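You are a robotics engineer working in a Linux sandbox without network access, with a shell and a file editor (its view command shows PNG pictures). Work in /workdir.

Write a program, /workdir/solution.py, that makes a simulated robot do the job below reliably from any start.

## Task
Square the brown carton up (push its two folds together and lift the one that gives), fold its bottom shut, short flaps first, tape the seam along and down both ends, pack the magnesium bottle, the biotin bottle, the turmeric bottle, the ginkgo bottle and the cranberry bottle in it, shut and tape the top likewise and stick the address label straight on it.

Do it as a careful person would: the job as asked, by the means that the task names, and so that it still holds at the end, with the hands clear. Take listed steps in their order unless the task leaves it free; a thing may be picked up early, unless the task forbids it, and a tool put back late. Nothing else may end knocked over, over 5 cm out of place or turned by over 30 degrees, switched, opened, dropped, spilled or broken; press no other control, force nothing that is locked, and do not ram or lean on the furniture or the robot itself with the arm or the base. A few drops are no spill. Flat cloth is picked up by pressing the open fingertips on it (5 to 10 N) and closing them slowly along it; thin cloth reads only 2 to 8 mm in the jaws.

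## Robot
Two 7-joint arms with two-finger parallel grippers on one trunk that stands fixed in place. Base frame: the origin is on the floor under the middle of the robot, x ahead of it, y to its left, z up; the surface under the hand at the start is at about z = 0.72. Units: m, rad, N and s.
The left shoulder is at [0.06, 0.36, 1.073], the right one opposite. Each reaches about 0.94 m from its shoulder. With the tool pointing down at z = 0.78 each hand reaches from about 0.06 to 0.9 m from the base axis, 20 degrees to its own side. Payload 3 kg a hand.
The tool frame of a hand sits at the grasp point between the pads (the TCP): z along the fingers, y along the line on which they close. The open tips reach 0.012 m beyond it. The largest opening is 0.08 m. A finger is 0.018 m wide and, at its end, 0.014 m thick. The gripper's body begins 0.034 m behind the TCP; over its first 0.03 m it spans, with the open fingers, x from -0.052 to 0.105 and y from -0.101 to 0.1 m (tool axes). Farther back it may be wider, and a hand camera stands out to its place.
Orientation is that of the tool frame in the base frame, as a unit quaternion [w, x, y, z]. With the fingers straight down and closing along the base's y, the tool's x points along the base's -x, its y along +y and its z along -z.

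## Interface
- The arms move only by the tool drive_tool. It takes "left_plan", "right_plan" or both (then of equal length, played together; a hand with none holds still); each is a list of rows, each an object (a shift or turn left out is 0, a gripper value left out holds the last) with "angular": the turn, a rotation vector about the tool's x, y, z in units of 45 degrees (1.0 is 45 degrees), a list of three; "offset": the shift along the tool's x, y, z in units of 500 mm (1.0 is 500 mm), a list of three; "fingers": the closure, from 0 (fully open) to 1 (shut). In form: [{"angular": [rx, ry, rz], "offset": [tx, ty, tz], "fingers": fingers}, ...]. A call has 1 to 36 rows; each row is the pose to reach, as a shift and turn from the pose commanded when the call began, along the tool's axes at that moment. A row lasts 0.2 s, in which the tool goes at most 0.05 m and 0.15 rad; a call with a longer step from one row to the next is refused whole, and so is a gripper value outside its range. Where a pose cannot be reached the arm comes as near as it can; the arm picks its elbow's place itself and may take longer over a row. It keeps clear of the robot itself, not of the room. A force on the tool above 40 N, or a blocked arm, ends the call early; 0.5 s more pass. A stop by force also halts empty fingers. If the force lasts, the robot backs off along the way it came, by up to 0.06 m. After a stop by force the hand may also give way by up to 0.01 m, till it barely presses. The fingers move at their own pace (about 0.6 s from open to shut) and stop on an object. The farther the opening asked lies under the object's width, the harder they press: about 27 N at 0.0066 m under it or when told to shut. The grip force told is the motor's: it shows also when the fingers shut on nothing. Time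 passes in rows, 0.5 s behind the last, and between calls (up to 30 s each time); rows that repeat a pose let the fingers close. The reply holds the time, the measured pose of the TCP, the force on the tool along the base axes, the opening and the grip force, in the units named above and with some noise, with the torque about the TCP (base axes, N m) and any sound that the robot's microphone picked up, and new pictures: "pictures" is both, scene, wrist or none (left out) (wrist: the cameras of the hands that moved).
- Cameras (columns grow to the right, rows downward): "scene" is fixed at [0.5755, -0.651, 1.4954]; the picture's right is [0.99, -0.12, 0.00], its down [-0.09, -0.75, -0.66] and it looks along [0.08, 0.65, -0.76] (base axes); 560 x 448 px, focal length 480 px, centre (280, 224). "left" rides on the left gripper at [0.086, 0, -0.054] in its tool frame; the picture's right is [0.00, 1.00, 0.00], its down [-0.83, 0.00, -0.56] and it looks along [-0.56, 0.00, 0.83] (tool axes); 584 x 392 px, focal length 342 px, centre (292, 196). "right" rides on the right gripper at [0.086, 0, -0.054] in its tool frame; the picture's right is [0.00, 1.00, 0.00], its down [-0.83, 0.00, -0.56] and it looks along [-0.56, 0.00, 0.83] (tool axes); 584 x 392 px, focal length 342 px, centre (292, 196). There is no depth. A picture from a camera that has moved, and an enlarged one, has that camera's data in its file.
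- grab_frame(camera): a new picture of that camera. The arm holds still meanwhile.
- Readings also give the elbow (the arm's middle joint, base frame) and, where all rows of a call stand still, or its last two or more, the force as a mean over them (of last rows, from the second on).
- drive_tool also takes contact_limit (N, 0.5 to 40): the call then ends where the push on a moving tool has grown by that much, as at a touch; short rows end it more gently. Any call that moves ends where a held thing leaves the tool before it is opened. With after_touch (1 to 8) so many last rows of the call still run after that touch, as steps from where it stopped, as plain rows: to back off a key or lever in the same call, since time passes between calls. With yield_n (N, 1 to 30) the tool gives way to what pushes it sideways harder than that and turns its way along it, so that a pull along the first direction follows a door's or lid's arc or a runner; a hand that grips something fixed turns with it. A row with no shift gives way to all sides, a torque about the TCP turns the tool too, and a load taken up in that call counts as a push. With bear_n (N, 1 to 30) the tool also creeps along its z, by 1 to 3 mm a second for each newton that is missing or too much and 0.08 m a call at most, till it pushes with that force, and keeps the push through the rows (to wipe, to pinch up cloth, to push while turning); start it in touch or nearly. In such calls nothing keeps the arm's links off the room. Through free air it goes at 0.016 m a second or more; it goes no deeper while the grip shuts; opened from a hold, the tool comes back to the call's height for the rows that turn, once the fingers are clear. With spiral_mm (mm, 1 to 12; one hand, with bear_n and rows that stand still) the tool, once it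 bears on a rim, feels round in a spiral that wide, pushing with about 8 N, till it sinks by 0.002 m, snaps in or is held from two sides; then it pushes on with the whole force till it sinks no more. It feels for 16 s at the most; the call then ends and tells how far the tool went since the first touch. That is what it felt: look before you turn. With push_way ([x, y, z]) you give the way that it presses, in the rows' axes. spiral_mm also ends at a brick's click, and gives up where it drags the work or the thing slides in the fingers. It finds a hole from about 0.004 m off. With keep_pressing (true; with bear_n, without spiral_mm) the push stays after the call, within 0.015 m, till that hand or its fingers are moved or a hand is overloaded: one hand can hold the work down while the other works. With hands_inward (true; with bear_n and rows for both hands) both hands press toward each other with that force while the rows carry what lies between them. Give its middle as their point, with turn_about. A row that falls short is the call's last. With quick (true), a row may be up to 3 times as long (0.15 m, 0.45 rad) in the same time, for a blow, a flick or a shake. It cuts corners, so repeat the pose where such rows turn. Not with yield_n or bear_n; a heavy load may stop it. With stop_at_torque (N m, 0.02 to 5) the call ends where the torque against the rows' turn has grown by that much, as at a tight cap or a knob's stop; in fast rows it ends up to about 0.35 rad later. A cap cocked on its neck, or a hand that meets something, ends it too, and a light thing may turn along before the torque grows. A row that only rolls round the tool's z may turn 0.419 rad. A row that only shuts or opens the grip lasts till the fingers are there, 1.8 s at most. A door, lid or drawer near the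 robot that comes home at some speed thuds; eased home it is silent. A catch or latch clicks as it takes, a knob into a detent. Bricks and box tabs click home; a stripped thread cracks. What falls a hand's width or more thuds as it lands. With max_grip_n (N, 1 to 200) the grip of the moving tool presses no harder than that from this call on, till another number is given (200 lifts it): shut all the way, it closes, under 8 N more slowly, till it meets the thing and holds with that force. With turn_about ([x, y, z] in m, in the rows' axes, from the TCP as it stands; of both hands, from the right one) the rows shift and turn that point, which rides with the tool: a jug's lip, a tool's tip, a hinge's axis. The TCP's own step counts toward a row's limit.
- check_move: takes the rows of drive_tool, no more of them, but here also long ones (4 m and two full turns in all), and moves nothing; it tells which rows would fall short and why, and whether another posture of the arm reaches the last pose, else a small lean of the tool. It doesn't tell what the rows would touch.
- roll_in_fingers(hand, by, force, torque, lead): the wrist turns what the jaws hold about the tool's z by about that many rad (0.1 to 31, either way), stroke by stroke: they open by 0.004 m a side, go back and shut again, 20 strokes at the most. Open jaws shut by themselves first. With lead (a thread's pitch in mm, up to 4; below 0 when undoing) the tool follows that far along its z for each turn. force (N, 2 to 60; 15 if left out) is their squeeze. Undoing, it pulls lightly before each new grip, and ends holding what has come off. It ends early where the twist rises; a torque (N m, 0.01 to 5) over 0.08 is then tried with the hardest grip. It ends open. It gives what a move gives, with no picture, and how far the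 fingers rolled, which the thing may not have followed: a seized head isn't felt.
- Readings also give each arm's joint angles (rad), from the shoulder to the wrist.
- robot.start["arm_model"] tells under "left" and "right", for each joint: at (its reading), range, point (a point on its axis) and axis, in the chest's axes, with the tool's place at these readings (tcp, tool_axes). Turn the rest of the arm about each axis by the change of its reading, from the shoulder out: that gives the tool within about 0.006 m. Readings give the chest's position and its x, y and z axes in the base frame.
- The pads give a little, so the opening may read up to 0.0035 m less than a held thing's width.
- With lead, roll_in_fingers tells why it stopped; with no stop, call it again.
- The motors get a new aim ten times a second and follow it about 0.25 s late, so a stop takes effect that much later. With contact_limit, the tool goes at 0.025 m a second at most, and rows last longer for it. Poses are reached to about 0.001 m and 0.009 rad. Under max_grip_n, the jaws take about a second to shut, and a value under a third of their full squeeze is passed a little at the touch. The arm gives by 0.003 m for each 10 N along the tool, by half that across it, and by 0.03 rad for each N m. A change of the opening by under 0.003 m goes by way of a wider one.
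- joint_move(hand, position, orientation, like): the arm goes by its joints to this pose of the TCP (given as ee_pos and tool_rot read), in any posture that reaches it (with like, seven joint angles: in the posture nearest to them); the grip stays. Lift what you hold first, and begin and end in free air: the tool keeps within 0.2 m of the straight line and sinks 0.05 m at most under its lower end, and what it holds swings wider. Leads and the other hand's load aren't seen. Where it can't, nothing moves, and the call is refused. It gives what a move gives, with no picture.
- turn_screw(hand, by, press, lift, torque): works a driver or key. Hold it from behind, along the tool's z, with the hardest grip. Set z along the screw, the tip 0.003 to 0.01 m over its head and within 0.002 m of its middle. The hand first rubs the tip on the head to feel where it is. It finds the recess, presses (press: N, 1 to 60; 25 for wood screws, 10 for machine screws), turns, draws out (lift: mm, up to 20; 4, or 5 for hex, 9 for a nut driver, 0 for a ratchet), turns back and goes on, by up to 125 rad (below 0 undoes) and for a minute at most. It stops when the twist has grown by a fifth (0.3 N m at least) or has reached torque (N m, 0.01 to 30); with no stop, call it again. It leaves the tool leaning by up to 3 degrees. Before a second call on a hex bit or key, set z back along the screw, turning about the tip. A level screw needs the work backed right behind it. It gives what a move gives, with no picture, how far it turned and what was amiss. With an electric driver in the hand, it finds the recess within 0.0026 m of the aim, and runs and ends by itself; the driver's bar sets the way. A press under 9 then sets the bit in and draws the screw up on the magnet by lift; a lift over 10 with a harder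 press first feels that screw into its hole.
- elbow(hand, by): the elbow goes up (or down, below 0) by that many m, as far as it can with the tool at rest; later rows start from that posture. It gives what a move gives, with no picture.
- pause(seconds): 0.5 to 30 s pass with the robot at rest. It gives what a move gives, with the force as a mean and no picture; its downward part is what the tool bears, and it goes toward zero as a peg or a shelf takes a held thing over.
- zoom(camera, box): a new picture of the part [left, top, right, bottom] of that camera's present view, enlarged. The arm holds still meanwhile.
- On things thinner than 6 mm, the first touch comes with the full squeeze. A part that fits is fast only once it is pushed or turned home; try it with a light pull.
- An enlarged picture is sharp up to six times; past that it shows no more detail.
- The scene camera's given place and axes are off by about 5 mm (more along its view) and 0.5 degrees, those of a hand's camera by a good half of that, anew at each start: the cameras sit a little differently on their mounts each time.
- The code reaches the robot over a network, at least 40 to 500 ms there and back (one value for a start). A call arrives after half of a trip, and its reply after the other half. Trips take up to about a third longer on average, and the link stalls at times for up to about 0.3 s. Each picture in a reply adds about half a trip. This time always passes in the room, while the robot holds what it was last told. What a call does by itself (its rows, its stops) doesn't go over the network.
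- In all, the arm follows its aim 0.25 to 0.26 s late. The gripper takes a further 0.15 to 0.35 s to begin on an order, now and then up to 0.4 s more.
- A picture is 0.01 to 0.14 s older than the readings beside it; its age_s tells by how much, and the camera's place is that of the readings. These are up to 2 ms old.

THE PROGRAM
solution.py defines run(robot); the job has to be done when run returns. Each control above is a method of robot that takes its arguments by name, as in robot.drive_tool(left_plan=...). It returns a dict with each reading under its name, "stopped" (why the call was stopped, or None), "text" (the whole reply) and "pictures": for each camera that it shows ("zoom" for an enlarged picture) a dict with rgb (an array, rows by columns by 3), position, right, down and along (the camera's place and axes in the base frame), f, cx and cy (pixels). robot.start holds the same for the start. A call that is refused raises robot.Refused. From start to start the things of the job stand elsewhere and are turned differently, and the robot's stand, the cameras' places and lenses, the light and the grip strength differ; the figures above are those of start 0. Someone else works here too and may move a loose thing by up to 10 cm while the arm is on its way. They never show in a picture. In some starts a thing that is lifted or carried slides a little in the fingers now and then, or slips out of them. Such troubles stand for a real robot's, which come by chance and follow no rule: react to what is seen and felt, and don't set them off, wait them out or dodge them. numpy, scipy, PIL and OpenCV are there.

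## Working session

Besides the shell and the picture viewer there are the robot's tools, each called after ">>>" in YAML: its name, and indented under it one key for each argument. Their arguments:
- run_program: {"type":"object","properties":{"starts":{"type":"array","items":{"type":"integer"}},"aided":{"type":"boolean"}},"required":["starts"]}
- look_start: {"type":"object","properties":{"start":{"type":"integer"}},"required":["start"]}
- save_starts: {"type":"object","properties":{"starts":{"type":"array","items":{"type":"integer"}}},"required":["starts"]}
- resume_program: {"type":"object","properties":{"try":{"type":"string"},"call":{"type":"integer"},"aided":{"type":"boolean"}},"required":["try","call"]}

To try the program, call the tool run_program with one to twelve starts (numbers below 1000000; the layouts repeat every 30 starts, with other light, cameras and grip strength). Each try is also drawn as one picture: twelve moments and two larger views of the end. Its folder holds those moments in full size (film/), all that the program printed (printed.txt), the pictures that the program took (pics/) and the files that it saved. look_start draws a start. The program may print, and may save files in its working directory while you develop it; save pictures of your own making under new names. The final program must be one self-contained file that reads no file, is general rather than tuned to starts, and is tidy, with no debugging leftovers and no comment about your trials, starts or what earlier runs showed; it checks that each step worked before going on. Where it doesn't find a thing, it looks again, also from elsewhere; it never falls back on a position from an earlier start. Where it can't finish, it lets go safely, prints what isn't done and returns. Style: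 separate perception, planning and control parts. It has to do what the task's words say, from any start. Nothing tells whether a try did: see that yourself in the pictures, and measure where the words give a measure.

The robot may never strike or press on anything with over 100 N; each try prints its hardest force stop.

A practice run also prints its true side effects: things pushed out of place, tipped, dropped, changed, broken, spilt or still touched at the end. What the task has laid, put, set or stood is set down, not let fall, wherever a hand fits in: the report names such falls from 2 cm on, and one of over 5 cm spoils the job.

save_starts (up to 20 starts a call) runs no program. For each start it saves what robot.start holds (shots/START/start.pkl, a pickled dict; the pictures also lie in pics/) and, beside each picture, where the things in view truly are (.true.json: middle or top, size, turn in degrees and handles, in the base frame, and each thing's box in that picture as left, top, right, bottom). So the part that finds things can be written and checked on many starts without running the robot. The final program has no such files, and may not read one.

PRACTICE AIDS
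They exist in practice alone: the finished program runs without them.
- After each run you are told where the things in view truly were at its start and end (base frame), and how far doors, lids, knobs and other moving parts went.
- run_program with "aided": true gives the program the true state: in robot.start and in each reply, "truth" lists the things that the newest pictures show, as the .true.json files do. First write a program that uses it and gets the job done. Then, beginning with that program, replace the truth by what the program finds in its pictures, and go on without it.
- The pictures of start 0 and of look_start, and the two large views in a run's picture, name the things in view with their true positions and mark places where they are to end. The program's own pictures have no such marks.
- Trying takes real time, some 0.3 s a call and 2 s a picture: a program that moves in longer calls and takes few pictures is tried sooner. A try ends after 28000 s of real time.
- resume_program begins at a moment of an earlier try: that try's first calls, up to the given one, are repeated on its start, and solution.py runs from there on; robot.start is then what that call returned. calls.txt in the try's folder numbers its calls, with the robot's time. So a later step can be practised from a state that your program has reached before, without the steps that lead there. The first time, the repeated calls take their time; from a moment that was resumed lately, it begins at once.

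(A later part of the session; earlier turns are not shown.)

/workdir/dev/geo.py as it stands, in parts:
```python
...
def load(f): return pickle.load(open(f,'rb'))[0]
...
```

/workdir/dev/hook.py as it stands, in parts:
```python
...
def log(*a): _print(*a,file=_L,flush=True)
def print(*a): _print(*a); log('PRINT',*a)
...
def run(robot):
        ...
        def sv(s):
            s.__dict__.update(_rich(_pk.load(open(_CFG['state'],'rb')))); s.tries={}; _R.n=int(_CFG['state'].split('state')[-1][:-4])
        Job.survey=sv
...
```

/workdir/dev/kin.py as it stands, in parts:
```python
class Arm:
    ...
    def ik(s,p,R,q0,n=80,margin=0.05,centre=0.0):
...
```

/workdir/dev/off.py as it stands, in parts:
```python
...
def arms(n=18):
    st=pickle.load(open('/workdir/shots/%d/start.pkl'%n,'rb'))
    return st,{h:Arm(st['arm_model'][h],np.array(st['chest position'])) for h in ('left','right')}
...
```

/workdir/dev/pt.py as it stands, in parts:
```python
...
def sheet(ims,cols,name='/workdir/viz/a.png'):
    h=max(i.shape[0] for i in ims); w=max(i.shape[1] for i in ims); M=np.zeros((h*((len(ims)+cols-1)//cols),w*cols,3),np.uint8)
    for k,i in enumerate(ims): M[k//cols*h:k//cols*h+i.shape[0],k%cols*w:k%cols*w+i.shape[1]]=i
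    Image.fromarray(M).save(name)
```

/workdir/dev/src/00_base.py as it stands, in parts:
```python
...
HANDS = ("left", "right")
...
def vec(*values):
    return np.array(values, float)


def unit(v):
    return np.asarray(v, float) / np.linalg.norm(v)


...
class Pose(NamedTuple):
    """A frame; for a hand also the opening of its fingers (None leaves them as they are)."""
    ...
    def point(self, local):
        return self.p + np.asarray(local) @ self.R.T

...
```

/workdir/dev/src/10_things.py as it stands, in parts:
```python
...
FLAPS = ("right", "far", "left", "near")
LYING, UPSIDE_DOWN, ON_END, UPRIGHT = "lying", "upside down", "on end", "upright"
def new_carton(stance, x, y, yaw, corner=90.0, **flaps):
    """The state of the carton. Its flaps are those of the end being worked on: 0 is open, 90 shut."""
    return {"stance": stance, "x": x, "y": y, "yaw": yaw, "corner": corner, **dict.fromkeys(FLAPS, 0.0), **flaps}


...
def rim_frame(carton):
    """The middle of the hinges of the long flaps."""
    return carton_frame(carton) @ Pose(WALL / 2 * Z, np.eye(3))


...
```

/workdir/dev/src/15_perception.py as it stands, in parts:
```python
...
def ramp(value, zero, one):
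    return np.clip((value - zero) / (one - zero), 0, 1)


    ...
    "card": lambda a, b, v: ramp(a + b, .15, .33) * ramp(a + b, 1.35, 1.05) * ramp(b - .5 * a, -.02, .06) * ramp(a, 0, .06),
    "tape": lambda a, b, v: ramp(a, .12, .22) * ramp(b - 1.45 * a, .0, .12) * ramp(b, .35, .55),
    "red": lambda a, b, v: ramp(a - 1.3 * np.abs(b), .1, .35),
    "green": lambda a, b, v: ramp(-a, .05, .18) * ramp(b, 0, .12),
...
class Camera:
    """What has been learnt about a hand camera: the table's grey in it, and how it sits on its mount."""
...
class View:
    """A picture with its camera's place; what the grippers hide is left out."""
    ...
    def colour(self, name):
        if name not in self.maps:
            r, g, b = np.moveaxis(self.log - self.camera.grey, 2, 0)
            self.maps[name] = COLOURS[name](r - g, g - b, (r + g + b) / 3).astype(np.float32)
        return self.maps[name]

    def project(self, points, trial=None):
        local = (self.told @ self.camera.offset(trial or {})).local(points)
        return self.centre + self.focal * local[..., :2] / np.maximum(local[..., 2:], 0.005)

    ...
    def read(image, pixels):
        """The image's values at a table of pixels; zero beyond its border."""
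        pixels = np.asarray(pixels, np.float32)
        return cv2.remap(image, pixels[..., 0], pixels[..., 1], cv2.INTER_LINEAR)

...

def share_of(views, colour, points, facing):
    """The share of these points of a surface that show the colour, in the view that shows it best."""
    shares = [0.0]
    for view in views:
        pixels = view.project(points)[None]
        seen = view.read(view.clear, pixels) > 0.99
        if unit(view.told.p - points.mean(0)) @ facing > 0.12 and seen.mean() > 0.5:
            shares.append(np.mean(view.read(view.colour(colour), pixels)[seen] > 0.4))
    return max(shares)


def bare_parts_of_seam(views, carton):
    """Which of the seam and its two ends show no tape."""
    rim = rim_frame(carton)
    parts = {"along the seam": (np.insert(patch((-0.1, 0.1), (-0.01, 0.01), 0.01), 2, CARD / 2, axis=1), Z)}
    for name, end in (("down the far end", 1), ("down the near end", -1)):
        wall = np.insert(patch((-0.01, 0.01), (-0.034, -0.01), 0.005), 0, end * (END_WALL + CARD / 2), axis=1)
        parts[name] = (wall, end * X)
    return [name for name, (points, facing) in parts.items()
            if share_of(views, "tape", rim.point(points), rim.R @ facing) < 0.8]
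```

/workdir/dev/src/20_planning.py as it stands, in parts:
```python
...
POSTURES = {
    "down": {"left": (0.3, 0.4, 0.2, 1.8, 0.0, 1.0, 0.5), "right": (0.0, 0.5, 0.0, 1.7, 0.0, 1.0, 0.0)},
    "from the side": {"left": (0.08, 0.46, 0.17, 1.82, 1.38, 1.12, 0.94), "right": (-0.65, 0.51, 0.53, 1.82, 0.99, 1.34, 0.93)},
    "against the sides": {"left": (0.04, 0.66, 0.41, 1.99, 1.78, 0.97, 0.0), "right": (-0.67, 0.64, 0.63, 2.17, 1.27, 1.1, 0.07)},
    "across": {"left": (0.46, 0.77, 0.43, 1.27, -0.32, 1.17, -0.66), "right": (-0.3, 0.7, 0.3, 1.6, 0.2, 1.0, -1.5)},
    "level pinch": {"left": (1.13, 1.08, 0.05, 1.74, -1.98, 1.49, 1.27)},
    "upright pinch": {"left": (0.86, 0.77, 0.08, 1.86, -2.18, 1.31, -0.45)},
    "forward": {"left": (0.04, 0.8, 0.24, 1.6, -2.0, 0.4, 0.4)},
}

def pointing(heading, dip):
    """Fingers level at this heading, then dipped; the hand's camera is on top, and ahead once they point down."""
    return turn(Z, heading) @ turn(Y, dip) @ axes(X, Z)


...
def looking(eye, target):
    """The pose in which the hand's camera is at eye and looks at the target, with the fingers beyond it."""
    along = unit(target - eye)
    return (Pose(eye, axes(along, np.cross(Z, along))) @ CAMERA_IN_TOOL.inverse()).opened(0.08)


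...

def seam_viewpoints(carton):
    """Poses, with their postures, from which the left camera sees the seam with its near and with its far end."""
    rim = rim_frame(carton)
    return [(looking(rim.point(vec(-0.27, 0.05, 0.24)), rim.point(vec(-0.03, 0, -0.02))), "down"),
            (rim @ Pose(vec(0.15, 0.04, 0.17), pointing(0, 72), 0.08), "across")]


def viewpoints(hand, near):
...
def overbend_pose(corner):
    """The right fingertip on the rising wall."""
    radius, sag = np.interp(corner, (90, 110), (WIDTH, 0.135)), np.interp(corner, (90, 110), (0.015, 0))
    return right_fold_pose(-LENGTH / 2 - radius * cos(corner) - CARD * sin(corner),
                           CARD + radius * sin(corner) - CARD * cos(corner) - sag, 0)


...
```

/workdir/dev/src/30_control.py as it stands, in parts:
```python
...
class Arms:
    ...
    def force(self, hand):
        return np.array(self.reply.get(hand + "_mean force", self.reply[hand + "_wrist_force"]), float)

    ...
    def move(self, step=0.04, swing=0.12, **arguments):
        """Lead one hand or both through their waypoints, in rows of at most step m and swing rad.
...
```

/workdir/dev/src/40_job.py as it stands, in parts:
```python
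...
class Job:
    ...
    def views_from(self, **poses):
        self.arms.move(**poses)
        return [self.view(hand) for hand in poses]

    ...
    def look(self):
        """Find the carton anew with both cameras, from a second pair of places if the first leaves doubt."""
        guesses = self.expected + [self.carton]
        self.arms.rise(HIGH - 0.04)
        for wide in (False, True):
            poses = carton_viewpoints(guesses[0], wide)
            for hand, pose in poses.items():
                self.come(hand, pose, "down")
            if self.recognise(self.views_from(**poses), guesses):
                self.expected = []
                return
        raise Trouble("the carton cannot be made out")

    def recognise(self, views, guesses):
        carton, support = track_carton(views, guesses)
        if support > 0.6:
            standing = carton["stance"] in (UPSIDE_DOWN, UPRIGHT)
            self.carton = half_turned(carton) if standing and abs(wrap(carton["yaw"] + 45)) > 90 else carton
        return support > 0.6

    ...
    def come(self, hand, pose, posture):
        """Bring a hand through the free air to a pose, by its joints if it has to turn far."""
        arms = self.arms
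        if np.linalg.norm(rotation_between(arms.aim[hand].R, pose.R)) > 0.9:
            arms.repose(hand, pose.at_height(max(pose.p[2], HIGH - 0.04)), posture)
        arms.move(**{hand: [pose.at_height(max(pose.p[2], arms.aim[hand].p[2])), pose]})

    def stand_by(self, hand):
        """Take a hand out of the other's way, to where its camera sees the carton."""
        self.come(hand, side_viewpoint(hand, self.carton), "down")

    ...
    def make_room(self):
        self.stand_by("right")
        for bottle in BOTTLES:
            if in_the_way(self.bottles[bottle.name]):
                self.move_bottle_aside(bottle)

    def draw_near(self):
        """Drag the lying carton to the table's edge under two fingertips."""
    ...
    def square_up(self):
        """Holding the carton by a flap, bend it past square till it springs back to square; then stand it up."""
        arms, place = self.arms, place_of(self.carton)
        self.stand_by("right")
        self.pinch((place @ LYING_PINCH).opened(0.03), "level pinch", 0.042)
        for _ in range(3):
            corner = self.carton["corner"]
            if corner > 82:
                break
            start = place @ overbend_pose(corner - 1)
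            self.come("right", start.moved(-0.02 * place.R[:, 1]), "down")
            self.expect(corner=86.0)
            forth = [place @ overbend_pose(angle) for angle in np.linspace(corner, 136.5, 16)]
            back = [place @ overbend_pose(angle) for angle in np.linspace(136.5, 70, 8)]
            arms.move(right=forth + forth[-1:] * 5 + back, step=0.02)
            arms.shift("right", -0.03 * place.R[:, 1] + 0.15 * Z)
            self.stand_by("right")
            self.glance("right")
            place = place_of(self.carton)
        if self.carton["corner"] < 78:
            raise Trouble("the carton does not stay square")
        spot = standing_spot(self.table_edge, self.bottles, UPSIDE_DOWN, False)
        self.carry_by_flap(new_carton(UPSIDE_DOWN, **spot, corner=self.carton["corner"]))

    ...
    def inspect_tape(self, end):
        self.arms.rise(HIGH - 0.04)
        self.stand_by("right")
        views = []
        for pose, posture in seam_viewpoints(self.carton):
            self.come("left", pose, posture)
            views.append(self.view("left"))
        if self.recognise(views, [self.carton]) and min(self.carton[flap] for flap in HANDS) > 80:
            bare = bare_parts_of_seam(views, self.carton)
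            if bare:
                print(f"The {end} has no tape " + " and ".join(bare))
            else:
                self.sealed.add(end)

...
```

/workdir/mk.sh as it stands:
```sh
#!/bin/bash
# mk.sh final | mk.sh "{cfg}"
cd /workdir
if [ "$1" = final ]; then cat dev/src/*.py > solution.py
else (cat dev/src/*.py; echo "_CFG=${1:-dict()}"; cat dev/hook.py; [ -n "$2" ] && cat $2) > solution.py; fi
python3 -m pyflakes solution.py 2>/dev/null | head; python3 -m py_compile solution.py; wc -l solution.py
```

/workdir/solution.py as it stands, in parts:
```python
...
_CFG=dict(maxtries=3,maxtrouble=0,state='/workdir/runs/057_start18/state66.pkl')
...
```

View /workdir/runs/058_start18/film.png

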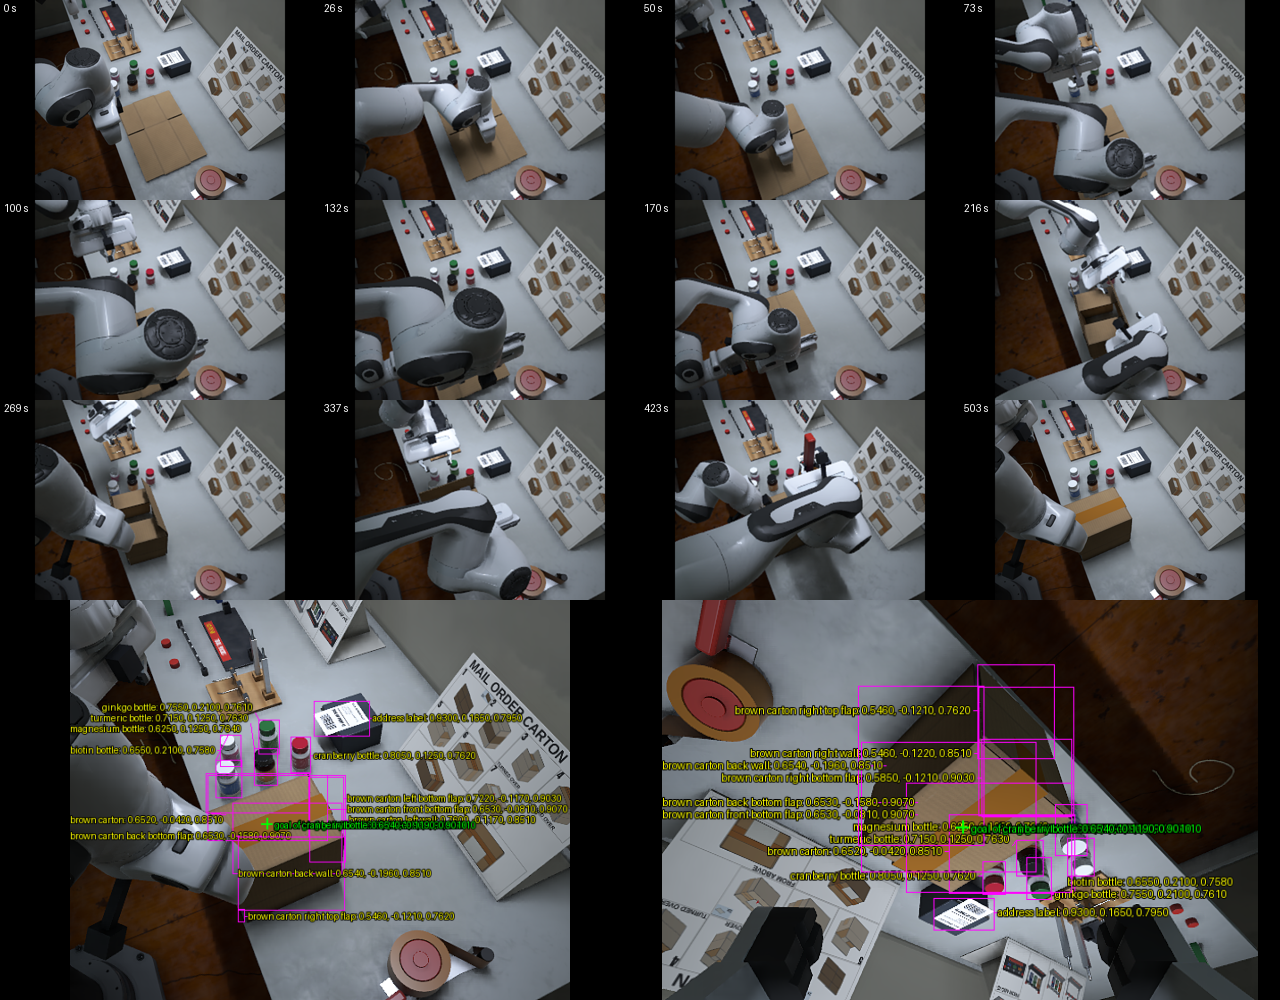

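```bash
cd /workdir/runs/058_start18; awk '$1>=72 && $1<=133' trace.txt | grep -v -e come: -e views_from -e look: | sed 's/q\[[^]]*\]//g' | cut -c1-200
```

```text
75 126 drive pinch:1224 L [ 0.512 -0.15   0.723] F[-0.3 -0.1  0.6] g0.0296  | 
76 127 drive pinch:1225 L [ 0.512 -0.149  0.723] F[0.2 0.3 0.9] g0.0027  | 
79 143 drive square_up:1320 R [ 0.627 -0.163  0.85 ] F[ 0.3 -0.1 -0.2] g0.0002  | 
80 146 drive square_up:1320 R [ 0.624 -0.285  0.86 ] F[0.  0.4 0.5] g0.0002  | 
81 147 drive square_up:1321 R [ 0.624 -0.316  1.009] F[-0.8  0.3 -0.2] g0.0002  | 
87 169 drive square_up:1320 R [ 0.627 -0.275  0.863] F[ 0.  -0.6 -0.3] g0.0001  | 
88 170 drive square_up:1320 R [ 0.627 -0.285  0.859] F[ 0.4  0.8 -1.3] g0.0001  | 
89 172 drive square_up:1321 R [ 0.627 -0.315  1.013] F[0.6 0.4 0.4] g0.0001  | 
93 185 drive carry_by_flap:1238 L [ 0.6   -0.148  0.965] F[1.6 1.1 2.9] g0.0033  | 
94 187 drive let_go_of_flap:1231 L [ 0.6   -0.147  0.963] F[ 0.6 -1.5 -0.9] g0.0301  | 
95 188 drive let_go_of_flap:1232 L [ 0.601 -0.149  1.033] F[ 0.6 -0.2 -0.7] g0.0301  | 
106 206 drive fold_bottom_in:1350 L [ 0.763 -0.001  0.973] F[ 0.7 -0.1  0.3] g0.0797  R [ 0.741 -0.268  0.973] F[ 1.9 -0.2 -0.5] g0.0794  | 
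107 210 drive fold_bottom_in:1350 L [ 0.759 -0.05   0.94 ] F[-0.6  3.8 11.4] g0.0792  R [ 0.745 -0.217  0.94 ] F[ 1.3 -1.9 11. ] g0.0786  | 
108 216 drive fold_bottom_in:1350 L [ 0.752 -0.051  0.935] F[-0.8  0.7  8. ] g0.0642  R [ 0.739 -0.216  0.936] F[3.6 0.2 8.7] g0.0633  | 
109 219 drive fold_bottom_in:1350 L [0.757 0.021 0.948] F[0.6 0.1 0.8] g0.0642  R [ 0.731 -0.289  0.948] F[-0.1 -0.1  0. ] g0.0639  | 
122 241 drive fold_bottom_in:1350 L [ 0.745 -0.001  0.973] F[-0.3 -0.5 -0.4] g0.0799  R [ 0.713 -0.268  0.973] F[ 0.6  0.5 -0.5] g0.0802  | 
123 245 drive fold_bottom_in:1350 L [ 0.739 -0.053  0.94 ] F[ 0.7  1.3 12.9] g0.0793  R [ 0.72  -0.217  0.94 ] F[ 0.3 -0.7 12.9] g0.0792  | 
124 251 drive fold_bottom_in:1350 L [ 0.732 -0.053  0.935] F[2.4 0.3 8.8] g0.0637  R [ 0.713 -0.217  0.934] F[-0.3 -1.8 13.3] g0.0629  | 
125 254 drive fold_bottom_in:1350 L [0.74  0.021 0.947] F[-0.1  0.4 -0.8] g0.0642  R [ 0.703 -0.289  0.948] F[-0.4  0.2 -0.3] g0.0638  | 
```

```bash
cd /workdir/runs; cut -c1-150 020_start18/log.txt | head -24; cat ../dev/off.py | head -60; cat ../dev/pt.py
```

```text
 bbf=0 btf=0 bw=54 fbf=-0 ftf=0 lbf=0 ltf=0 lw=126 None
top bbf=0 btf=0 bw=49 fbf=-0 ftf=0 lbf=0 ltf=0 lw=131 None
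[-0.9  1.1  0.6] [-1.  -0.9  0.4]
 rest bbf=0 btf=0 bw=105 fbf=-0 ftf=0 lbf=0 ltf=0 lw=75 None
top bbf=0 btf=0 bw=47 fbf=-0 ftf=0 lbf=0 ltf=0 lw=133 None
[-0.1 -0.2  0.4] [ 0.  -1.5  0. ]
 rest bbf=0 btf=0 bw=100 fbf=-0 ftf=0 lbf=0 ltf=0 lw=80 None
top bbf=0 btf=0 bw=45 fbf=-0 ftf=0 lbf=0 ltf=0 lw=135 None
[1.2 1.4 0.2] [-0.1 -1.3  0.7]
 rest bbf=0 btf=0 bw=96 fbf=-0 ftf=0 lbf=0 ltf=0 lw=84 None
top bbf=0 btf=0 bw=45 fbf=-0 ftf=0 lbf=0 ltf=0 lw=135 None
[1.  2.7 0.8] [-0.5 -5.5  7.1]
 rest bbf=0 btf=0 bw=93 fbf=-0 ftf=0 lbf=0 ltf=0 lw=87 None
 bbf=0 btf=0 bw=94 ftf=0 lbf=0 ltf=0 lw=86 rtf=-0 rw=86 None
up left t=95.6 [ 0.5242 -0.15    0.8418] err [ 0.2  0.  -1. ] 0.3 F [ 0.5 -0.6 -0.3] gap 0.0029 q [ 1.02  0.68 -0.07  1.84 -1.71  0.77  0.86]
 bbf=0 btf=0 bw=95 lbf=0 ltf=0 lw=85 rbf=-0 rtf=-0 rw=85 None
up left t=98.5 [ 0.5456 -0.1492  0.9306] err [-0.1  0.8 -0.5] 0.2 F [ 0.  -0.3  0.8] gap 0.0029 q [ 0.68  0.52  0.2   1.8  -0.88  0.64 -0.07]
 bbf=0 btf=0 bw=95 lbf=0 ltf=0 lw=85 rbf=-0 rtf=-0 rw=85 None
up left t=101.3 [ 0.6001 -0.1495  0.9632] err [0.1 0.5 0.2] 0.2 F [ 0.3 -0.3  0.4] gap 0.0029 q [ 0.46  0.77  0.43  1.27 -0.32  1.17 -0.66]
 bbf=0 btf=0 bw=95 lbf=0 ltf=0 lw=85 rbf=-0 rw=85 None
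 bbf=0 btf=0 bw=95 lbf=0 ltf=0 lw=85 rbf=-0 rw=85 None
 bbf=0 btf=0 bw=95 lbf=0 ltf=0 lw=85 rbf=-0 rw=85 None
exec(open('/workdir/dev/lib0.py').read()); exec(open('/workdir/dev/kin.py').read())
np.set_printoptions(precision=3,suppress=True,linewidth=160)
def arms(n=18):
    st=pickle.load(open('/workdir/shots/%d/start.pkl'%n,'rb'))
    return st,{h:Arm(st['arm_model'][h],np.array(st['chest position'])) for h in ('left','right')}
def reach(arm,p,R,n=12,seed=0):
    rng=np.random.default_rng(seed); out=[]
    for k in range(n):
        q0=arm.at if k==0 else arm.lim[:,0]+(arm.lim[:,1]-arm.lim[:,0])*rng.uniform(0.15,0.85,7)
        q,e=arm.ik(p,R,q0,centre=0.05)
        out.append((e,q))
    ok=[q for e,q in out if e<1e-3]
    return ok if ok else min(e for e,q in out)
def track(arm,poses,q0,centre=0.02):
    q=np.array(q0); Q=[]
    for p,R in poses:
        q,e=arm.ik(p,R,q,n=30,centre=centre); Q.append(q)
        if e>2e-3: return None
    return np.array(Q)
def options(arm,poses,n=16):
    ok=reach(arm,*poses[0],n=n)
    if not isinstance(ok,list): print('  first pose short',round(ok,3)); return
    seen=[]
    for q in ok:
        if any(np.abs(q-s).max()<0.5 for s in seen): continue
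        seen.append(q); Q=track(arm,poses,q)
        if Q is None: print('  fail',q.round(2)); continue
        m=np.minimum(Q-arm.lim[:,0],arm.lim[:,1]-Q).min(0)
        print('  ok',q.round(2),'->',Q[-1].round(2),'margin %.2f j%d'%(m.min(),m.argmin()+1),'elbow',arm.fk(q)[2][3].round(2))
ROLLER=A(-0.1835,-0.034,0.003)
def gunpose(Pr,s,gam):
    g=np.radians(gam); u=-Z*np.cos(g)-s*np.sin(g); v=s*np.cos(g)-Z*np.sin(g)
    R=np.column_stack([-u,-v,np.cross(u,v)]); return Pr-R@ROLLER,R
import pickle,glob,time,sys
for f in sorted(glob.glob('/workdir/dev/src/[012]*.py')): exec(open(f).read())
from PIL import Image
np.set_printoptions(precision=3,suppress=True,linewidth=170)
def loadviews(n):
    d=pickle.load(open('/workdir/runs/055_start%d/views.pkl'%n,'rb')); cams={h:Camera(h) for h in HANDS}; V={}; T={}
    for k,(pic,truth,poses,gaps) in d.items():
        V[k]=View(pic,cams['left' if k[0]=='l' else 'right'],{h:Pose(*poses[h],gaps[h]) for h in HANDS})
        for t in truth: T[t['name']]=t
    return cams,V,T
def overlay(view,shapes,zoom=1):
    im=np.clip(view.rgb*(1.0*150/np.exp(view.camera.grey[1]))*(0.6+0.4*view.clear[...,None]),0,255).astype(np.uint8)
    im=cv2.resize(im,None,fx=zoom,fy=zoom,interpolation=cv2.INTER_CUBIC)
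    for s in shapes:
        w,nm=view.outline(s)
        if len(w):
            for u,v in (view.project(w@np.vstack(s))+0.5)*zoom-0.5: im[int(round(v)),int(round(u))]=(0,255,255)
    return im
def sheet(ims,cols,name='/workdir/viz/a.png'):
    h=max(i.shape[0] for i in ims); w=max(i.shape[1] for i in ims); M=np.zeros((h*((len(ims)+cols-1)//cols),w*cols,3),np.uint8)
    for k,i in enumerate(ims): M[k//cols*h:k//cols*h+i.shape[0],k%cols*w:k%cols*w+i.shape[1]]=i
    Image.fromarray(M).save(name)
```

```bash
cd /workdir; cat > dev/rk.py <<'E'
# offline reach with the new sources
import pickle,glob
_g={}
exec(open('/workdir/dev/off.py').read(),_g)
exec(open('/workdir/dev/pt.py').read())
_st,ARM=_g['arms'](18)
def opts(hand,poses,n=12):
    if isinstance(poses,Pose): poses=[poses]
    _g['options'](ARM[hand],[(p.p,p.R) for p in poses],n)
def follow(hand,poses,posture):
    q=np.array(POSTURES[posture][hand] if isinstance(posture,str) else posture,float); a=ARM[hand]; out=[]
    for p in poses:
        q,e=a.ik(p.p,p.R,q,n=60,centre=0.02); m=np.minimum(q-a.lim[:,0],a.lim[:,1]-q); out.append((round(e,3),round(m.min(),2),int(m.argmin())+1))
    return out,q.round(2)
def loadv(run,n):
    d=pickle.load(open('/workdir/runs/%s/v%03d.pkl'%(run,n),'rb')); cam=Camera(d['hand']); cam.grey=d['grey']; cam.mount=d['mount']
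    p,R,_=d['told']; pic=dict(position=p,right=R[:,0],down=R[:,1],along=R[:,2],f=d['f'],cx=d['c'][0]+.5,cy=d['c'][1]+.5,rgb=np.array(Image.open('/workdir/runs/%s/v%03d.png'%(run,n))))
    v=View(pic,cam,{h:Pose(*t) for h,t in d['hands'].items()}); v.d=d; return v
E
cat > /tmp/a.py <<'E'
exec(open('/workdir/dev/rk.py').read())
for st,x,y in ((UPSIDE_DOWN,0.66,-0.12),(UPRIGHT,0.63,-0.12)):
    rim=rim_frame(new_carton(st,x,y,0))
    for dx,dz,dip in ((0.15,0.17,72),(0.14,0.14,72),(0.15,0.13,65)):
        print(st,dx,dz,dip,follow('right',[rim@Pose(vec(dx,-0.04,dz),pointing(0,dip))],'down')); opts('right',rim@Pose(vec(dx,-0.04,dz),pointing(0,dip)),8)
v=loadv('058_start18',251); w=loadv('058_start18',256)
sheet([v.rgb.astype(np.uint8),np.dstack([v.colour('tape'),v.colour('card'),0*v.clear])*255,w.rgb.astype(np.uint8),np.dstack([w.colour('tape'),w.colour('card'),0*v.clear])*255],2)
E
python3 /tmp/a.py
```

```text
upside down 0.15 0.17 72 ([(np.float64(0.0), np.float64(1.0), 7)], array([-0.09,  0.63,  0.52,  1.31, -0.46,  1.  , -2.64]))
  ok [-0.49  1.26  1.63  1.24 -1.52  1.5  -2.37] -> [-0.5   1.21  1.57  1.24 -1.45  1.46 -2.37] margin 0.52 j2 elbow [ 0.36 -0.43  1.17]
  ok [ 2.67 -1.01 -1.83  1.26 -1.17  1.29 -2.41] -> [ 2.67 -1.03 -1.81  1.25 -1.19  1.3  -2.4 ] margin 0.19 j1 elbow [ 0.34 -0.42  1.22]
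  ok [-0.09  0.63  0.51  1.31 -0.46  0.99 -2.65] -> [-0.09  0.63  0.52  1.31 -0.47  1.   -2.64] margin 1.00 j7 elbow [ 0.31 -0.34  1.29]
  ok [-0.38  0.84  1.04  1.28 -0.9   1.15 -2.48] -> [-0.38  0.83  1.03  1.28 -0.89  1.15 -2.48] margin 0.90 j2 elbow [ 0.33 -0.39  1.25]
  ok [ 0.4   0.58 -0.17  1.33  0.01  0.94 -2.88] -> [ 0.39  0.58 -0.15  1.33 -0.    0.94 -2.87] margin 0.78 j7 elbow [ 0.29 -0.28  1.29]
upside down 0.14 0.14 72 ([(np.float64(0.0), np.float64(1.03), 7)], array([-0.11,  0.62,  0.52,  1.42, -0.48,  0.91, -2.61]))
  ok [-0.55  1.27  1.59  1.35 -1.51  1.44 -2.32] -> [-0.55  1.21  1.53  1.35 -1.44  1.39 -2.33] margin 0.52 j2 elbow [ 0.36 -0.45  1.17]
  ok [ 2.62 -1.02 -1.83  1.36 -1.2   1.23 -2.36] -> [ 2.62 -1.04 -1.81  1.36 -1.22  1.25 -2.35] margin 0.24 j1 elbow [ 0.34 -0.43  1.22]
  ok [-0.11  0.62  0.51  1.42 -0.48  0.91 -2.62] -> [-0.12  0.62  0.53  1.42 -0.49  0.91 -2.61] margin 1.04 j7 elbow [ 0.3  -0.35  1.29]
  ok [-0.44  0.85  1.06  1.38 -0.95  1.09 -2.42] -> [-0.43  0.84  1.05  1.38 -0.94  1.09 -2.43] margin 0.89 j2 elbow [ 0.33 -0.41  1.25]
  ok [ 0.4   0.56 -0.16  1.43 -0.    0.85 -2.86] -> [ 0.39  0.56 -0.14  1.43 -0.02  0.85 -2.85] margin 0.80 j7 elbow [ 0.28 -0.28  1.3 ]
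upside down 0.15 0.13 65 ([(np.float64(0.0), np.float64(1.11), 7)], array([-0.11,  0.61,  0.49,  1.5 , -0.57,  0.74, -2.54]))
  ok [-0.59  1.25  1.53  1.43 -1.58  1.29 -2.26] -> [-0.59  1.19  1.47  1.43 -1.51  1.24 -2.26] margin 0.54 j2 elbow [ 0.36 -0.46  1.17]
  ok [ 2.58 -1.05 -1.83  1.43 -1.34  1.12 -2.28] -> [ 2.58 -1.06 -1.81  1.43 -1.35  1.13 -2.28] margin 0.28 j1 elbow [ 0.34 -0.44  1.21]
  ok [-0.15  0.62  0.53  1.49 -0.61  0.75 -2.52] -> [-0.15  0.62  0.54  1.49 -0.62  0.75 -2.52] margin 1.11 j2 elbow [ 0.3  -0.35  1.29]
  ok [-0.47  0.85  1.05  1.45 -1.07  0.95 -2.34] -> [-0.46  0.84  1.04  1.45 -1.06  0.94 -2.34] margin 0.89 j2 elbow [ 0.33 -0.41  1.25]
  ok [ 0.39  0.55 -0.13  1.52 -0.08  0.66 -2.8 ] -> [ 0.37  0.55 -0.11  1.52 -0.1   0.66 -2.79] margin 0.85 j7 elbow [ 0.28 -0.28  1.3 ]
upright 0.15 0.17 72 ([(np.float64(0.0), np.float64(1.09), 7)], array([-0.14,  0.6 ,  0.52,  1.57, -0.52,  0.79, -2.56]))
  ok [-0.62  1.26  1.52  1.49 -1.5   1.35 -2.25] -> [-0.62  1.21  1.47  1.5  -1.44  1.3  -2.25] margin 0.52 j2 elbow [ 0.35 -0.47  1.17]
  ok [ 2.56 -1.04 -1.84  1.5  -1.25  1.16 -2.28] -> [ 2.55 -1.05 -1.83  1.5  -1.27  1.17 -2.28] margin 0.31 j1 elbow [ 0.34 -0.45  1.21]
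  ok [-0.14  0.6   0.52  1.57 -0.52  0.79 -2.56] -> [-0.14  0.6   0.53  1.57 -0.53  0.79 -2.56] margin 1.09 j7 elbow [ 0.3  -0.35  1.29]
  ok [-0.48  0.83  1.04  1.52 -0.98  0.99 -2.35] -> [-0.48  0.83  1.03  1.53 -0.97  0.98 -2.36] margin 0.90 j2 elbow [ 0.32 -0.42  1.25]
  ok [ 0.4   0.53 -0.14  1.59 -0.03  0.72 -2.83] -> [ 0.38  0.53 -0.12  1.59 -0.04  0.72 -2.82] margin 0.83 j7 elbow [ 0.28 -0.28  1.3 ]
upright 0.14 0.14 72 ([(np.float64(0.0), np.float64(1.12), 2)], array([-0.15,  0.61,  0.51,  1.63, -0.56,  0.72, -2.52]))
  ok [-0.65  1.26  1.47  1.56 -1.51  1.29 -2.21] -> [-0.64  1.2   1.42  1.56 -1.45  1.24 -2.21] margin 0.53 j2 elbow [ 0.35 -0.48  1.16]
  ok [ 2.53 -1.06 -1.86  1.57 -1.29  1.11 -2.24] -> [ 2.53 -1.07 -1.85  1.57 -1.31  1.13 -2.23] margin 0.33 j1 elbow [ 0.34 -0.46  1.21]
  ok [-0.15  0.61  0.52  1.63 -0.57  0.73 -2.51] -> [-0.16  0.61  0.53  1.63 -0.57  0.73 -2.51] margin 1.12 j2 elbow [ 0.3  -0.36  1.29]
  ok [-2.14 -0.75  2.27  1.62  0.66  0.76 -3.22] -> [-2.12 -0.77  2.24  1.62  0.7   0.77 -3.24] margin 0.41 j7 elbow [ 0.25 -0.18  1.27]
  ok [ 0.39  0.54 -0.12  1.66 -0.05  0.64 -2.81] -> [ 0.37  0.54 -0.09  1.66 -0.07  0.64 -2.8 ] margin 0.85 j7 elbow [ 0.28 -0.28  1.3 ]
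upright 0.15 0.13 65 ([(np.float64(0.0), np.float64(1.12), 2)], array([-0.12,  0.61,  0.46,  1.68, -0.68,  0.56, -2.41]))
  ok [-0.67  1.23  1.41  1.61 -1.61  1.15 -2.14] -> [-0.66  1.18  1.36  1.61 -1.55  1.1  -2.14] margin 0.55 j2 elbow [ 0.35 -0.48  1.17]
  ok [ 2.51 -1.08 -1.87  1.61 -1.45  1.02 -2.15] -> [ 2.51 -1.09 -1.86  1.61 -1.46  1.03 -2.15] margin 0.35 j1 elbow [ 0.34 -0.47  1.2 ]
  ok [-0.18  0.63  0.53  1.67 -0.74  0.58 -2.38] -> [-0.18  0.63  0.54  1.67 -0.75  0.59 -2.37] margin 1.10 j2 elbow [ 0.31 -0.36  1.29]
  ok [-2.2  -0.72  2.38  1.69  0.61  0.54 -3.19] -> [-2.17 -0.74  2.34  1.68  0.65  0.55 -3.22] margin 0.43 j7 elbow [ 0.25 -0.19  1.27]
  ok [ 0.36  0.55 -0.1   1.72 -0.16  0.46 -2.72] -> [ 0.34  0.55 -0.07  1.72 -0.18  0.46 -2.71] margin 0.94 j7 elbow [ 0.28 -0.28  1.3 ]
```

View /workdir/viz/a.png

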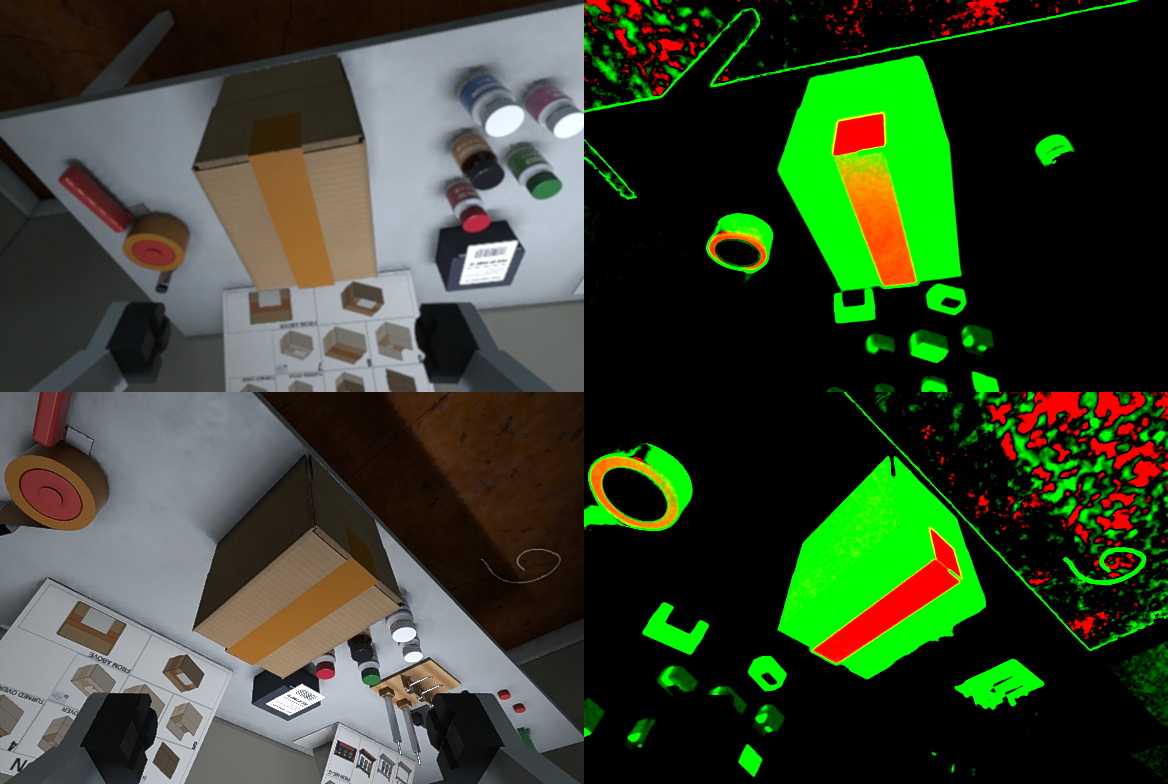

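```bash
cd /workdir; cat > /tmp/e.py <<'E'
import re
def sub(f,a,b,n=1):
    f='/workdir/dev/src/'+f; s=open(f).read(); assert s.count(a)>=1,(f,a[:60]); 
    if n==1: assert s.count(a)==1,('multi',a[:60])
    open(f,'w').write(s.replace(a,b))
def redef(f,name,text):
    """replace a top-level function or a method"""
    f='/workdir/dev/src/'+f; s=open(f).read()
    m=list(re.finditer(r'^( *)def %s\(.*?(?=^\1(def |class |@|# -|[A-Z_]+(, [A-Z_]+)* = )|^(def |class )|\Z)'%name,s,re.S|re.M)); assert len(m)==1,(name,len(m)); m=m[0]
    old=m.group(0); tail=old[len(old.rstrip('\n')):]
    open(f,'w').write(s[:m.start()]+(text.strip('\n')+tail if text else '')+s[m.end():])
B,T,P,L,C,J='00_base.py','10_things.py','15_perception.py','20_planning.py','30_control.py','40_job.py'
E
cp /tmp/e.py dev/ed.py; cp -r dev/src dev/src_bak1
cat > /tmp/a.py <<'E'
exec(open('/workdir/dev/ed.py').read())
sub(P,'''    "tape": lambda a, b, v: ramp(a, .12, .22) * ramp(b - 1.45 * a, .0, .12) * ramp(b, .35, .55),\n''','')
redef(P,'share_of','''
def taped_share(views, points, facing, aside):
    """The share of these points of a face that are yellower than the card to both sides, in the best view."""
    shares = [0.0]
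    for view in views:
        pixels = view.project(np.array([points, points + aside, points - aside]))
        seen = view.read(view.clear, pixels).min(0) > 0.99
        if unit(view.told.p - points.mean(0)) @ facing > 0.12 and seen.mean() > 0.5:
            yellow = view.read(view.log[..., 0] - view.log[..., 2], pixels)[:, seen]
            shares.append(np.mean(yellow[0] > np.median(yellow[1:]) + 0.15))
    return max(shares)
''')
sub(P,'''if share_of(views, "tape", rim.point(points), rim.R @ facing) < 0.8]''','''if taped_share(views, rim.point(points), rim.R @ facing, 0.05 * rim.R[:, 1]) < 0.8]''')
redef(L,'seam_viewpoints','''
def seam_viewpoints(carton):
    """From where the right camera sees the seam with its far end, and the left one with its near end."""
    rim = rim_frame(carton)
    return {"right": rim @ Pose(vec(0.15, -0.04, 0.17), pointing(0, 72), 0.08),
            "left": looking(rim.point(vec(-0.27, 0.1, 0.24)), rim.point(vec(-0.03, 0, -0.02)))}
''')
sub(L,'''    "forward": {"left": (0.04, 0.8, 0.24, 1.6, -2.0, 0.4, 0.4)},''','''    "forward": {"left": (0.04, 0.8, 0.24, 1.6, -2.0, 0.4, 0.4)},
    "looking back": {"left": (0.5, 0.1, 0.3, 1.9, -0.2, 1.0, 0.5), "right": (-0.1, 0.6, 0.5, 1.4, -0.5, 1.0, -2.6)},''')
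sub(J,'''        self.stand_by("right")
        views = []
        for pose, posture in seam_viewpoints(self.carton):
            self.come("left", pose, posture)
            views.append(self.view("left"))
''','''        poses = seam_viewpoints(self.carton)
        for hand in HANDS:
            self.come(hand, poses[hand], "looking back")
        views = [self.view(hand) for hand in HANDS]
''')
sub(J,'''            forth = [place @ overbend_pose(angle) for angle in np.linspace(corner, 136.5, 16)]
            back = [place @ overbend_pose(angle) for angle in np.linspace(136.5, 70, 8)]
            arms.move(right=forth + forth[-1:] * 5 + back, step=0.02)
''','''            arms.move(right=[place @ overbend_pose(angle) for angle in np.linspace(corner, 132, 16)], step=0.02)
            for angle in np.arange(133.5, 143, 1.5):
                arms.move(right=place @ overbend_pose(angle))
                if np.linalg.norm(arms.force("right")) > 5:
                    break
            arms.move(right=[place @ overbend_pose(back) for back in np.linspace(angle, 70, 8)], step=0.02)
''')
sub(J,'''            if self.recognise(self.views_from(**poses), guesses):''','''            if self.recognise([self.view(hand) for hand in HANDS], guesses):''')
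E
python3 /tmp/a.py
cat > /tmp/b.py <<'E'
exec(open('/workdir/dev/rk.py').read())
c=new_carton(UPSIDE_DOWN,0.654,-0.119,1,90,**dict.fromkeys(FLAPS,90))
for n in (251,255,256):
    v=loadv('058_start18',n); print(bare_parts_of_seam([v],c)); rim=rim_frame(c)
    for p in ((0,0,0.002),(0,0.05,0.002),(-0.11,0,-0.02),(-0.11,0.05,-0.02)): print(v.read(v.log[...,0]-v.log[...,2],v.project(rim.point(vec(*p)))[None,None]),end='')
E
python3 /tmp/b.py; ls runs/058_start18/state*; grep -n "" runs/058_start18/calls.txt | sed -n '243,247p'
```

```text
['down the far end']
[[1.135]][[0.371]][[1.506]][[0.378]]['down the far end']
[[1.187]][[0.368]][[1.477]][[0.372]]['down the far end']
[[1.276]][[0.391]][[1.524]][[0.378]]runs/058_start18/state101.pkl
runs/058_start18/state117.pkl
runs/058_start18/state133.pkl
runs/058_start18/state149.pkl
runs/058_start18/state164.pkl
runs/058_start18/state180.pkl
runs/058_start18/state256.pkl
runs/058_start18/state71.pkl
243:243 481.4 s drive_tool
244:244 482.8 s drive_tool
245:245 484.4 s drive_tool
246:246 486.5 s drive_tool
247:247 489.1 s joint_move
```

```bash
cd /workdir; sed -i 's/np.median(yellow\[1:\]) + 0.15/np.median(yellow[1:]) + 0.35/' dev/src/15_perception.py
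python3 - <<'E'
s=open('dev/hook.py').read()
s=s.replace("""_R.n=int(_CFG['state'].split('state')[-1][:-4])""","""_R.n=_CFG.get('n',int(_CFG['state'].split('state')[-1][:-4])); exec(_CFG.get('pre',''),{**globals(),'s':s})""")
open('dev/hook.py','w').write(s)
E
./mk.sh "dict(maxtries=3,maxtrouble=0,state='/workdir/runs/058_start18/state180.pkl',n=245,pre='s.carton.update(dict.fromkeys(FLAPS,90.0)); s.inspect_tape(\"bottom\")')"
```

```text
1743 solution.py
```

>>> resume_program:
  try: "058_start18"
  call: 245
  aided: true

```text
start 18: the program ran to its end; ended at 1067 s after 320 calls; force stops 0; side effects: none; picture: runs/059_start18/film.png
truly, at the start (base frame, m): brown carton middle [0.735, -0.06, 0.722], turned -90.0 degrees; magnesium bottle middle [0.625, 0.125, 0.764], turned -80.0 degrees; brown carton inside top [0.685, -0.06, 0.798], turned -90.0 degrees; biotin bottle middle [0.655, 0.21, 0.758], turned -105.0 degrees; turmeric bottle middle [0.715, 0.125, 0.763], turned -65.0 degrees; ginkgo bottle middle [0.755, 0.21, 0.761], turned -90.0 degrees; cranberry bottle middle [0.805, 0.125, 0.762], turned -98.0 degrees; address label middle [0.93, 0.165, 0.795], turned -90.0 degrees; brown carton back bottom flap middle [0.641, -0.21, 0.731], turned to 0.0 degrees (shut 90.0, open 0.0); brown carton front bottom flap middle [0.641, -0.06, 0.722], turned to 0.0 degrees (shut 90.0, open 0.0); brown carton left bottom flap middle [0.645, -0.03, 0.728], turned to 0.0 degrees (shut 90.0, open 0.0); brown carton back wall middle [0.735, -0.21, 0.731], turned to 178.0 degrees (shut 90.0, open 0.0); brown carton right wall middle [0.735, -0.24, 0.724], turned to 2.0 degrees (shut 90.0, open 0.0); brown carton left wall middle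 [0.735, -0.03, 0.728], turned to 2.0 degrees (shut 90.0, open 0.0); display hook middle [0.721, 0.363, 0.755], turned -90.0 degrees; stand post middle [0.815, 0.375, 0.809], turned -90.0 degrees
truly, at the end (base frame, m): brown carton middle [0.652, -0.029, 0.851], turned -177.0 degrees; magnesium bottle middle [0.625, 0.125, 0.764], turned -80.0 degrees; brown carton inside top [0.656, -0.105, 0.901], turned -177.0 degrees; biotin bottle middle [0.655, 0.21, 0.758], turned -105.0 degrees; turmeric bottle middle [0.715, 0.125, 0.763], turned -65.0 degrees; ginkgo bottle middle [0.755, 0.21, 0.761], turned -90.0 degrees; cranberry bottle middle [0.805, 0.125, 0.762], turned -98.0 degrees; address label middle [0.93, 0.165, 0.795], turned -90.0 degrees; brown carton right bottom flap middle [0.587, -0.109, 0.903], turned to 89.8 degrees (shut 90.0, open 0.0); brown carton front bottom flap middle [0.654, -0.067, 0.907], turned to 90.1 degrees (shut 90.0, open 0.0); brown carton back bottom flap middle [0.656, -0.144, 0.907], turned to 90.0 degrees (shut 90.0, open 0.0); brown carton right wall middle [0.548, -0.111, 0.851], turned to 89.0 degrees (shut 90.0, open 0.0); brown carton back wall middle [0.658, -0.182, 0.851], turned to 91.0 degrees (shut 90.0, open 0.0); brown carton left bottom flap middle [0.724, -0.101, 0.903], turned to 89.8 degrees (shut 90.0, open 0.0); brown carton right top flap middle [0.548, -0.111, 0.762], turned to -0.0 degrees (shut 90.0, open 0.0); brown carton left wall middle [0.762, -0.1, 0.851], turned to 89.0 degrees (shut 90.0, open 0.0)
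truly, parts that move: brown carton back bottom flap turns from 90 (shut) to 0 (open) degrees: 0 at the start, -1.5 to 90.3 on the way, 90 at the end; brown carton front bottom flap turns from 90 (shut) to 0 (open) degrees: 0 at the start, -1.5 to 90.3 on the way, 90.1 at the end; brown carton left bottom flap turns from 90 (shut) to 0 (open) degrees: 0 at the start, 0 to 91.5 on the way, 89.8 at the end; brown carton back wall turns from 90 (shut) to 0 (open) degrees: 178 at the start, 58.5 to 178 on the way, 91 at the end; brown carton right wall turns from 90 (shut) to 0 (open) degrees: 2 at the start, 2 to 121.5 on the way, 89 at the end; brown carton left wall turns from 90 (shut) to 0 (open) degrees: 2 at the start, 2 to 89.4 on the way, 89 at the end; brown carton right bottom flap turns from 90 (shut) to 0 (open) degrees: -0 at the start, -0 to 92.3 on the way, 89.8 at the end; brown carton back top flap turns from 90 (shut) to 0 (open) degrees: 0 at the start, -1.4 to 2.1 on the way, 1 at the end
The bottom has no tape down the far end
The bottom has no tape down the far end
The bottom has no tape down the far end
The bottom has no tape down the far end
The bottom has no tape down the far end
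```

```bash
cd /workdir/runs/059_start18; cut -c1-200 log.txt | head -30; ls v*.png | tr '\n' ' '; cd /workdir; python3 - <<'E'
exec(open('/workdir/dev/rk.py').read())
import glob
fs=sorted(glob.glob('/workdir/runs/059_start18/v*.png')); ns=[int(f[-7:-4]) for f in fs]
vs=[loadv('059_start18',n) for n in ns]; r=[v for v in vs if v.d['hand']=='right' and v.told.p[0]>0.8 and v.told.p[1]>-0.25]
sheet([r[0].rgb.astype(np.uint8),r[-1].rgb.astype(np.uint8)],2)
E
```

```text
  see 252 upside down x=0.655 y=-0.120 yaw=1 corner=89 right=89 far=90 left=89 near=90 sup 0.87 err [ 3. -2.  0.] 0 bbf=90 bw=91 fbf=90 lbf=90 lw=89 rbf=90 rw=89
PRINT The bottom has no tape down the far end
  see 257 upside down x=0.653 y=-0.117 yaw=1 corner=90 right=85 far=90 left=86 near=90 sup 0.73 err [1. 1. 0.] 0 bbf=90 bw=91 fbf=90 lbf=90 lw=89 rbf=90 rw=89
STEP seal call 257 t=505 wall 28
  see 264 upside down x=0.654 y=-0.118 yaw=1 corner=90 right=90 far=90 left=90 near=90 sup 0.96 err [1. 3. 0.] -0 bbf=90 bw=91 fbf=90 lbf=90 lw=89 rbf=90 rw=89
  find_gun 267 red tape gun x=0.777 y=-0.425 yaw=10 
  roll 5 6 5 4 5 5 6 4 2 3 3 3 6 7 3 3 [-0.1 -1.8 -2.6]
  roll 5 10 8 6 7 6 8 8 7 6 0 -0 0 4 2 4 4 3 5 [ 4.1 -1.8 -3.7]
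  TEXT 316 tape:1462 heard: snap
  see 329 upside down x=0.655 y=-0.116 yaw=2 corner=89 right=86 far=90 left=89 near=90 sup 0.94 err [ 2. -1.  0.] -0 bbf=90 bw=91 fbf=90 lbf=90 lw=89 rbf=90 rw=89
PRINT The bottom has no tape down the far end
  see 334 upside down x=0.653 y=-0.114 yaw=1 corner=90 right=85 far=90 left=85 near=90 sup 0.81 err [-1.  1.  0.] -1 bbf=90 bw=91 fbf=90 lbf=90 lw=89 rbf=90 rw=89
STEP seal call 334 t=644 wall 331
  see 341 upside down x=0.655 y=-0.114 yaw=1 corner=90 right=90 far=90 left=90 near=90 sup 0.98 err [0. 2. 0.] -1 bbf=90 bw=91 fbf=90 lbf=90 lw=89 rbf=90 rw=89
  find_gun 344 red tape gun x=0.774 y=-0.423 yaw=9 
  roll 6 7 5 5 6 6 5 3 3 3 4 2 6 6 8 5 [-1.5  0.7 -0.9]
  roll 5 8 5 5 8 7 8 6 8 1 -0 -0 -1 0 2 4 3 4 4 [ 4.4  0.7 -5.1]
  TEXT 393 tape:1462 heard: snap
  see 406 upside down x=0.656 y=-0.114 yaw=2 corner=89 right=86 far=90 left=88 near=90 sup 0.96 err [ 2. -1.  0.] -0 bbf=90 bw=91 fbf=90 lbf=90 lw=89 rbf=90 rw=89
PRINT The bottom has no tape down the far end
  see 411 upside down x=0.654 y=-0.113 yaw=1 corner=90 right=85 far=90 left=84 near=90 sup 0.83 err [0. 1. 0.] -1 bbf=90 bw=91 fbf=90 lbf=90 lw=89 rbf=90 rw=89
STEP seal call 411 t=786 wall 618
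  see 418 upside down x=0.655 y=-0.112 yaw=1 corner=90 right=90 far=90 left=90 near=90 sup 0.97 err [1. 2. 0.] -1 bbf=90 bw=91 fbf=90 lbf=90 lw=89 rbf=90 rw=89
  find_gun 421 red tape gun x=0.771 y=-0.422 yaw=9 
  roll 5 5 5 5 6 4 4 5 4 2 6 9 7 8 7 6 [-0.6 -1.  -0.9]
  roll 2 6 9 8 7 7 7 6 6 5 1 -0 1 2 3 4 3 3 4 [ 3.9 -1.  -3.7]
  TEXT 470 tape:1462 heard: snap
  see 483 upside down x=0.656 y=-0.111 yaw=2 corner=89 right=86 far=90 left=87 near=90 sup 0.89 err [ 2. -1.  0.] 0 bbf=90 bw=91 fbf=90 lbf=90 lw=89 rbf=90 rw=89
PRINT The bottom has no tape down the far end
  see 488 upside down x=0.654 y=-0.109 yaw=1 corner=90 right=85 far=90 left=85 near=90 sup 0.81 err [-1.  1.  0.] -1 bbf=90 bw=91 fbf=90 lbf=90 lw=89 rbf=90 rw=89
v251.png v252.png v256.png v257.png v264.png v267.png v328.png v329.png v333.png v334.png v341.png v344.png v405.png v406.png v410.png v411.png v418.png v421.png v482.png v483.png v487.png v488.png v495.png v498.png v559.png v560.png v564.png v565.png 
```

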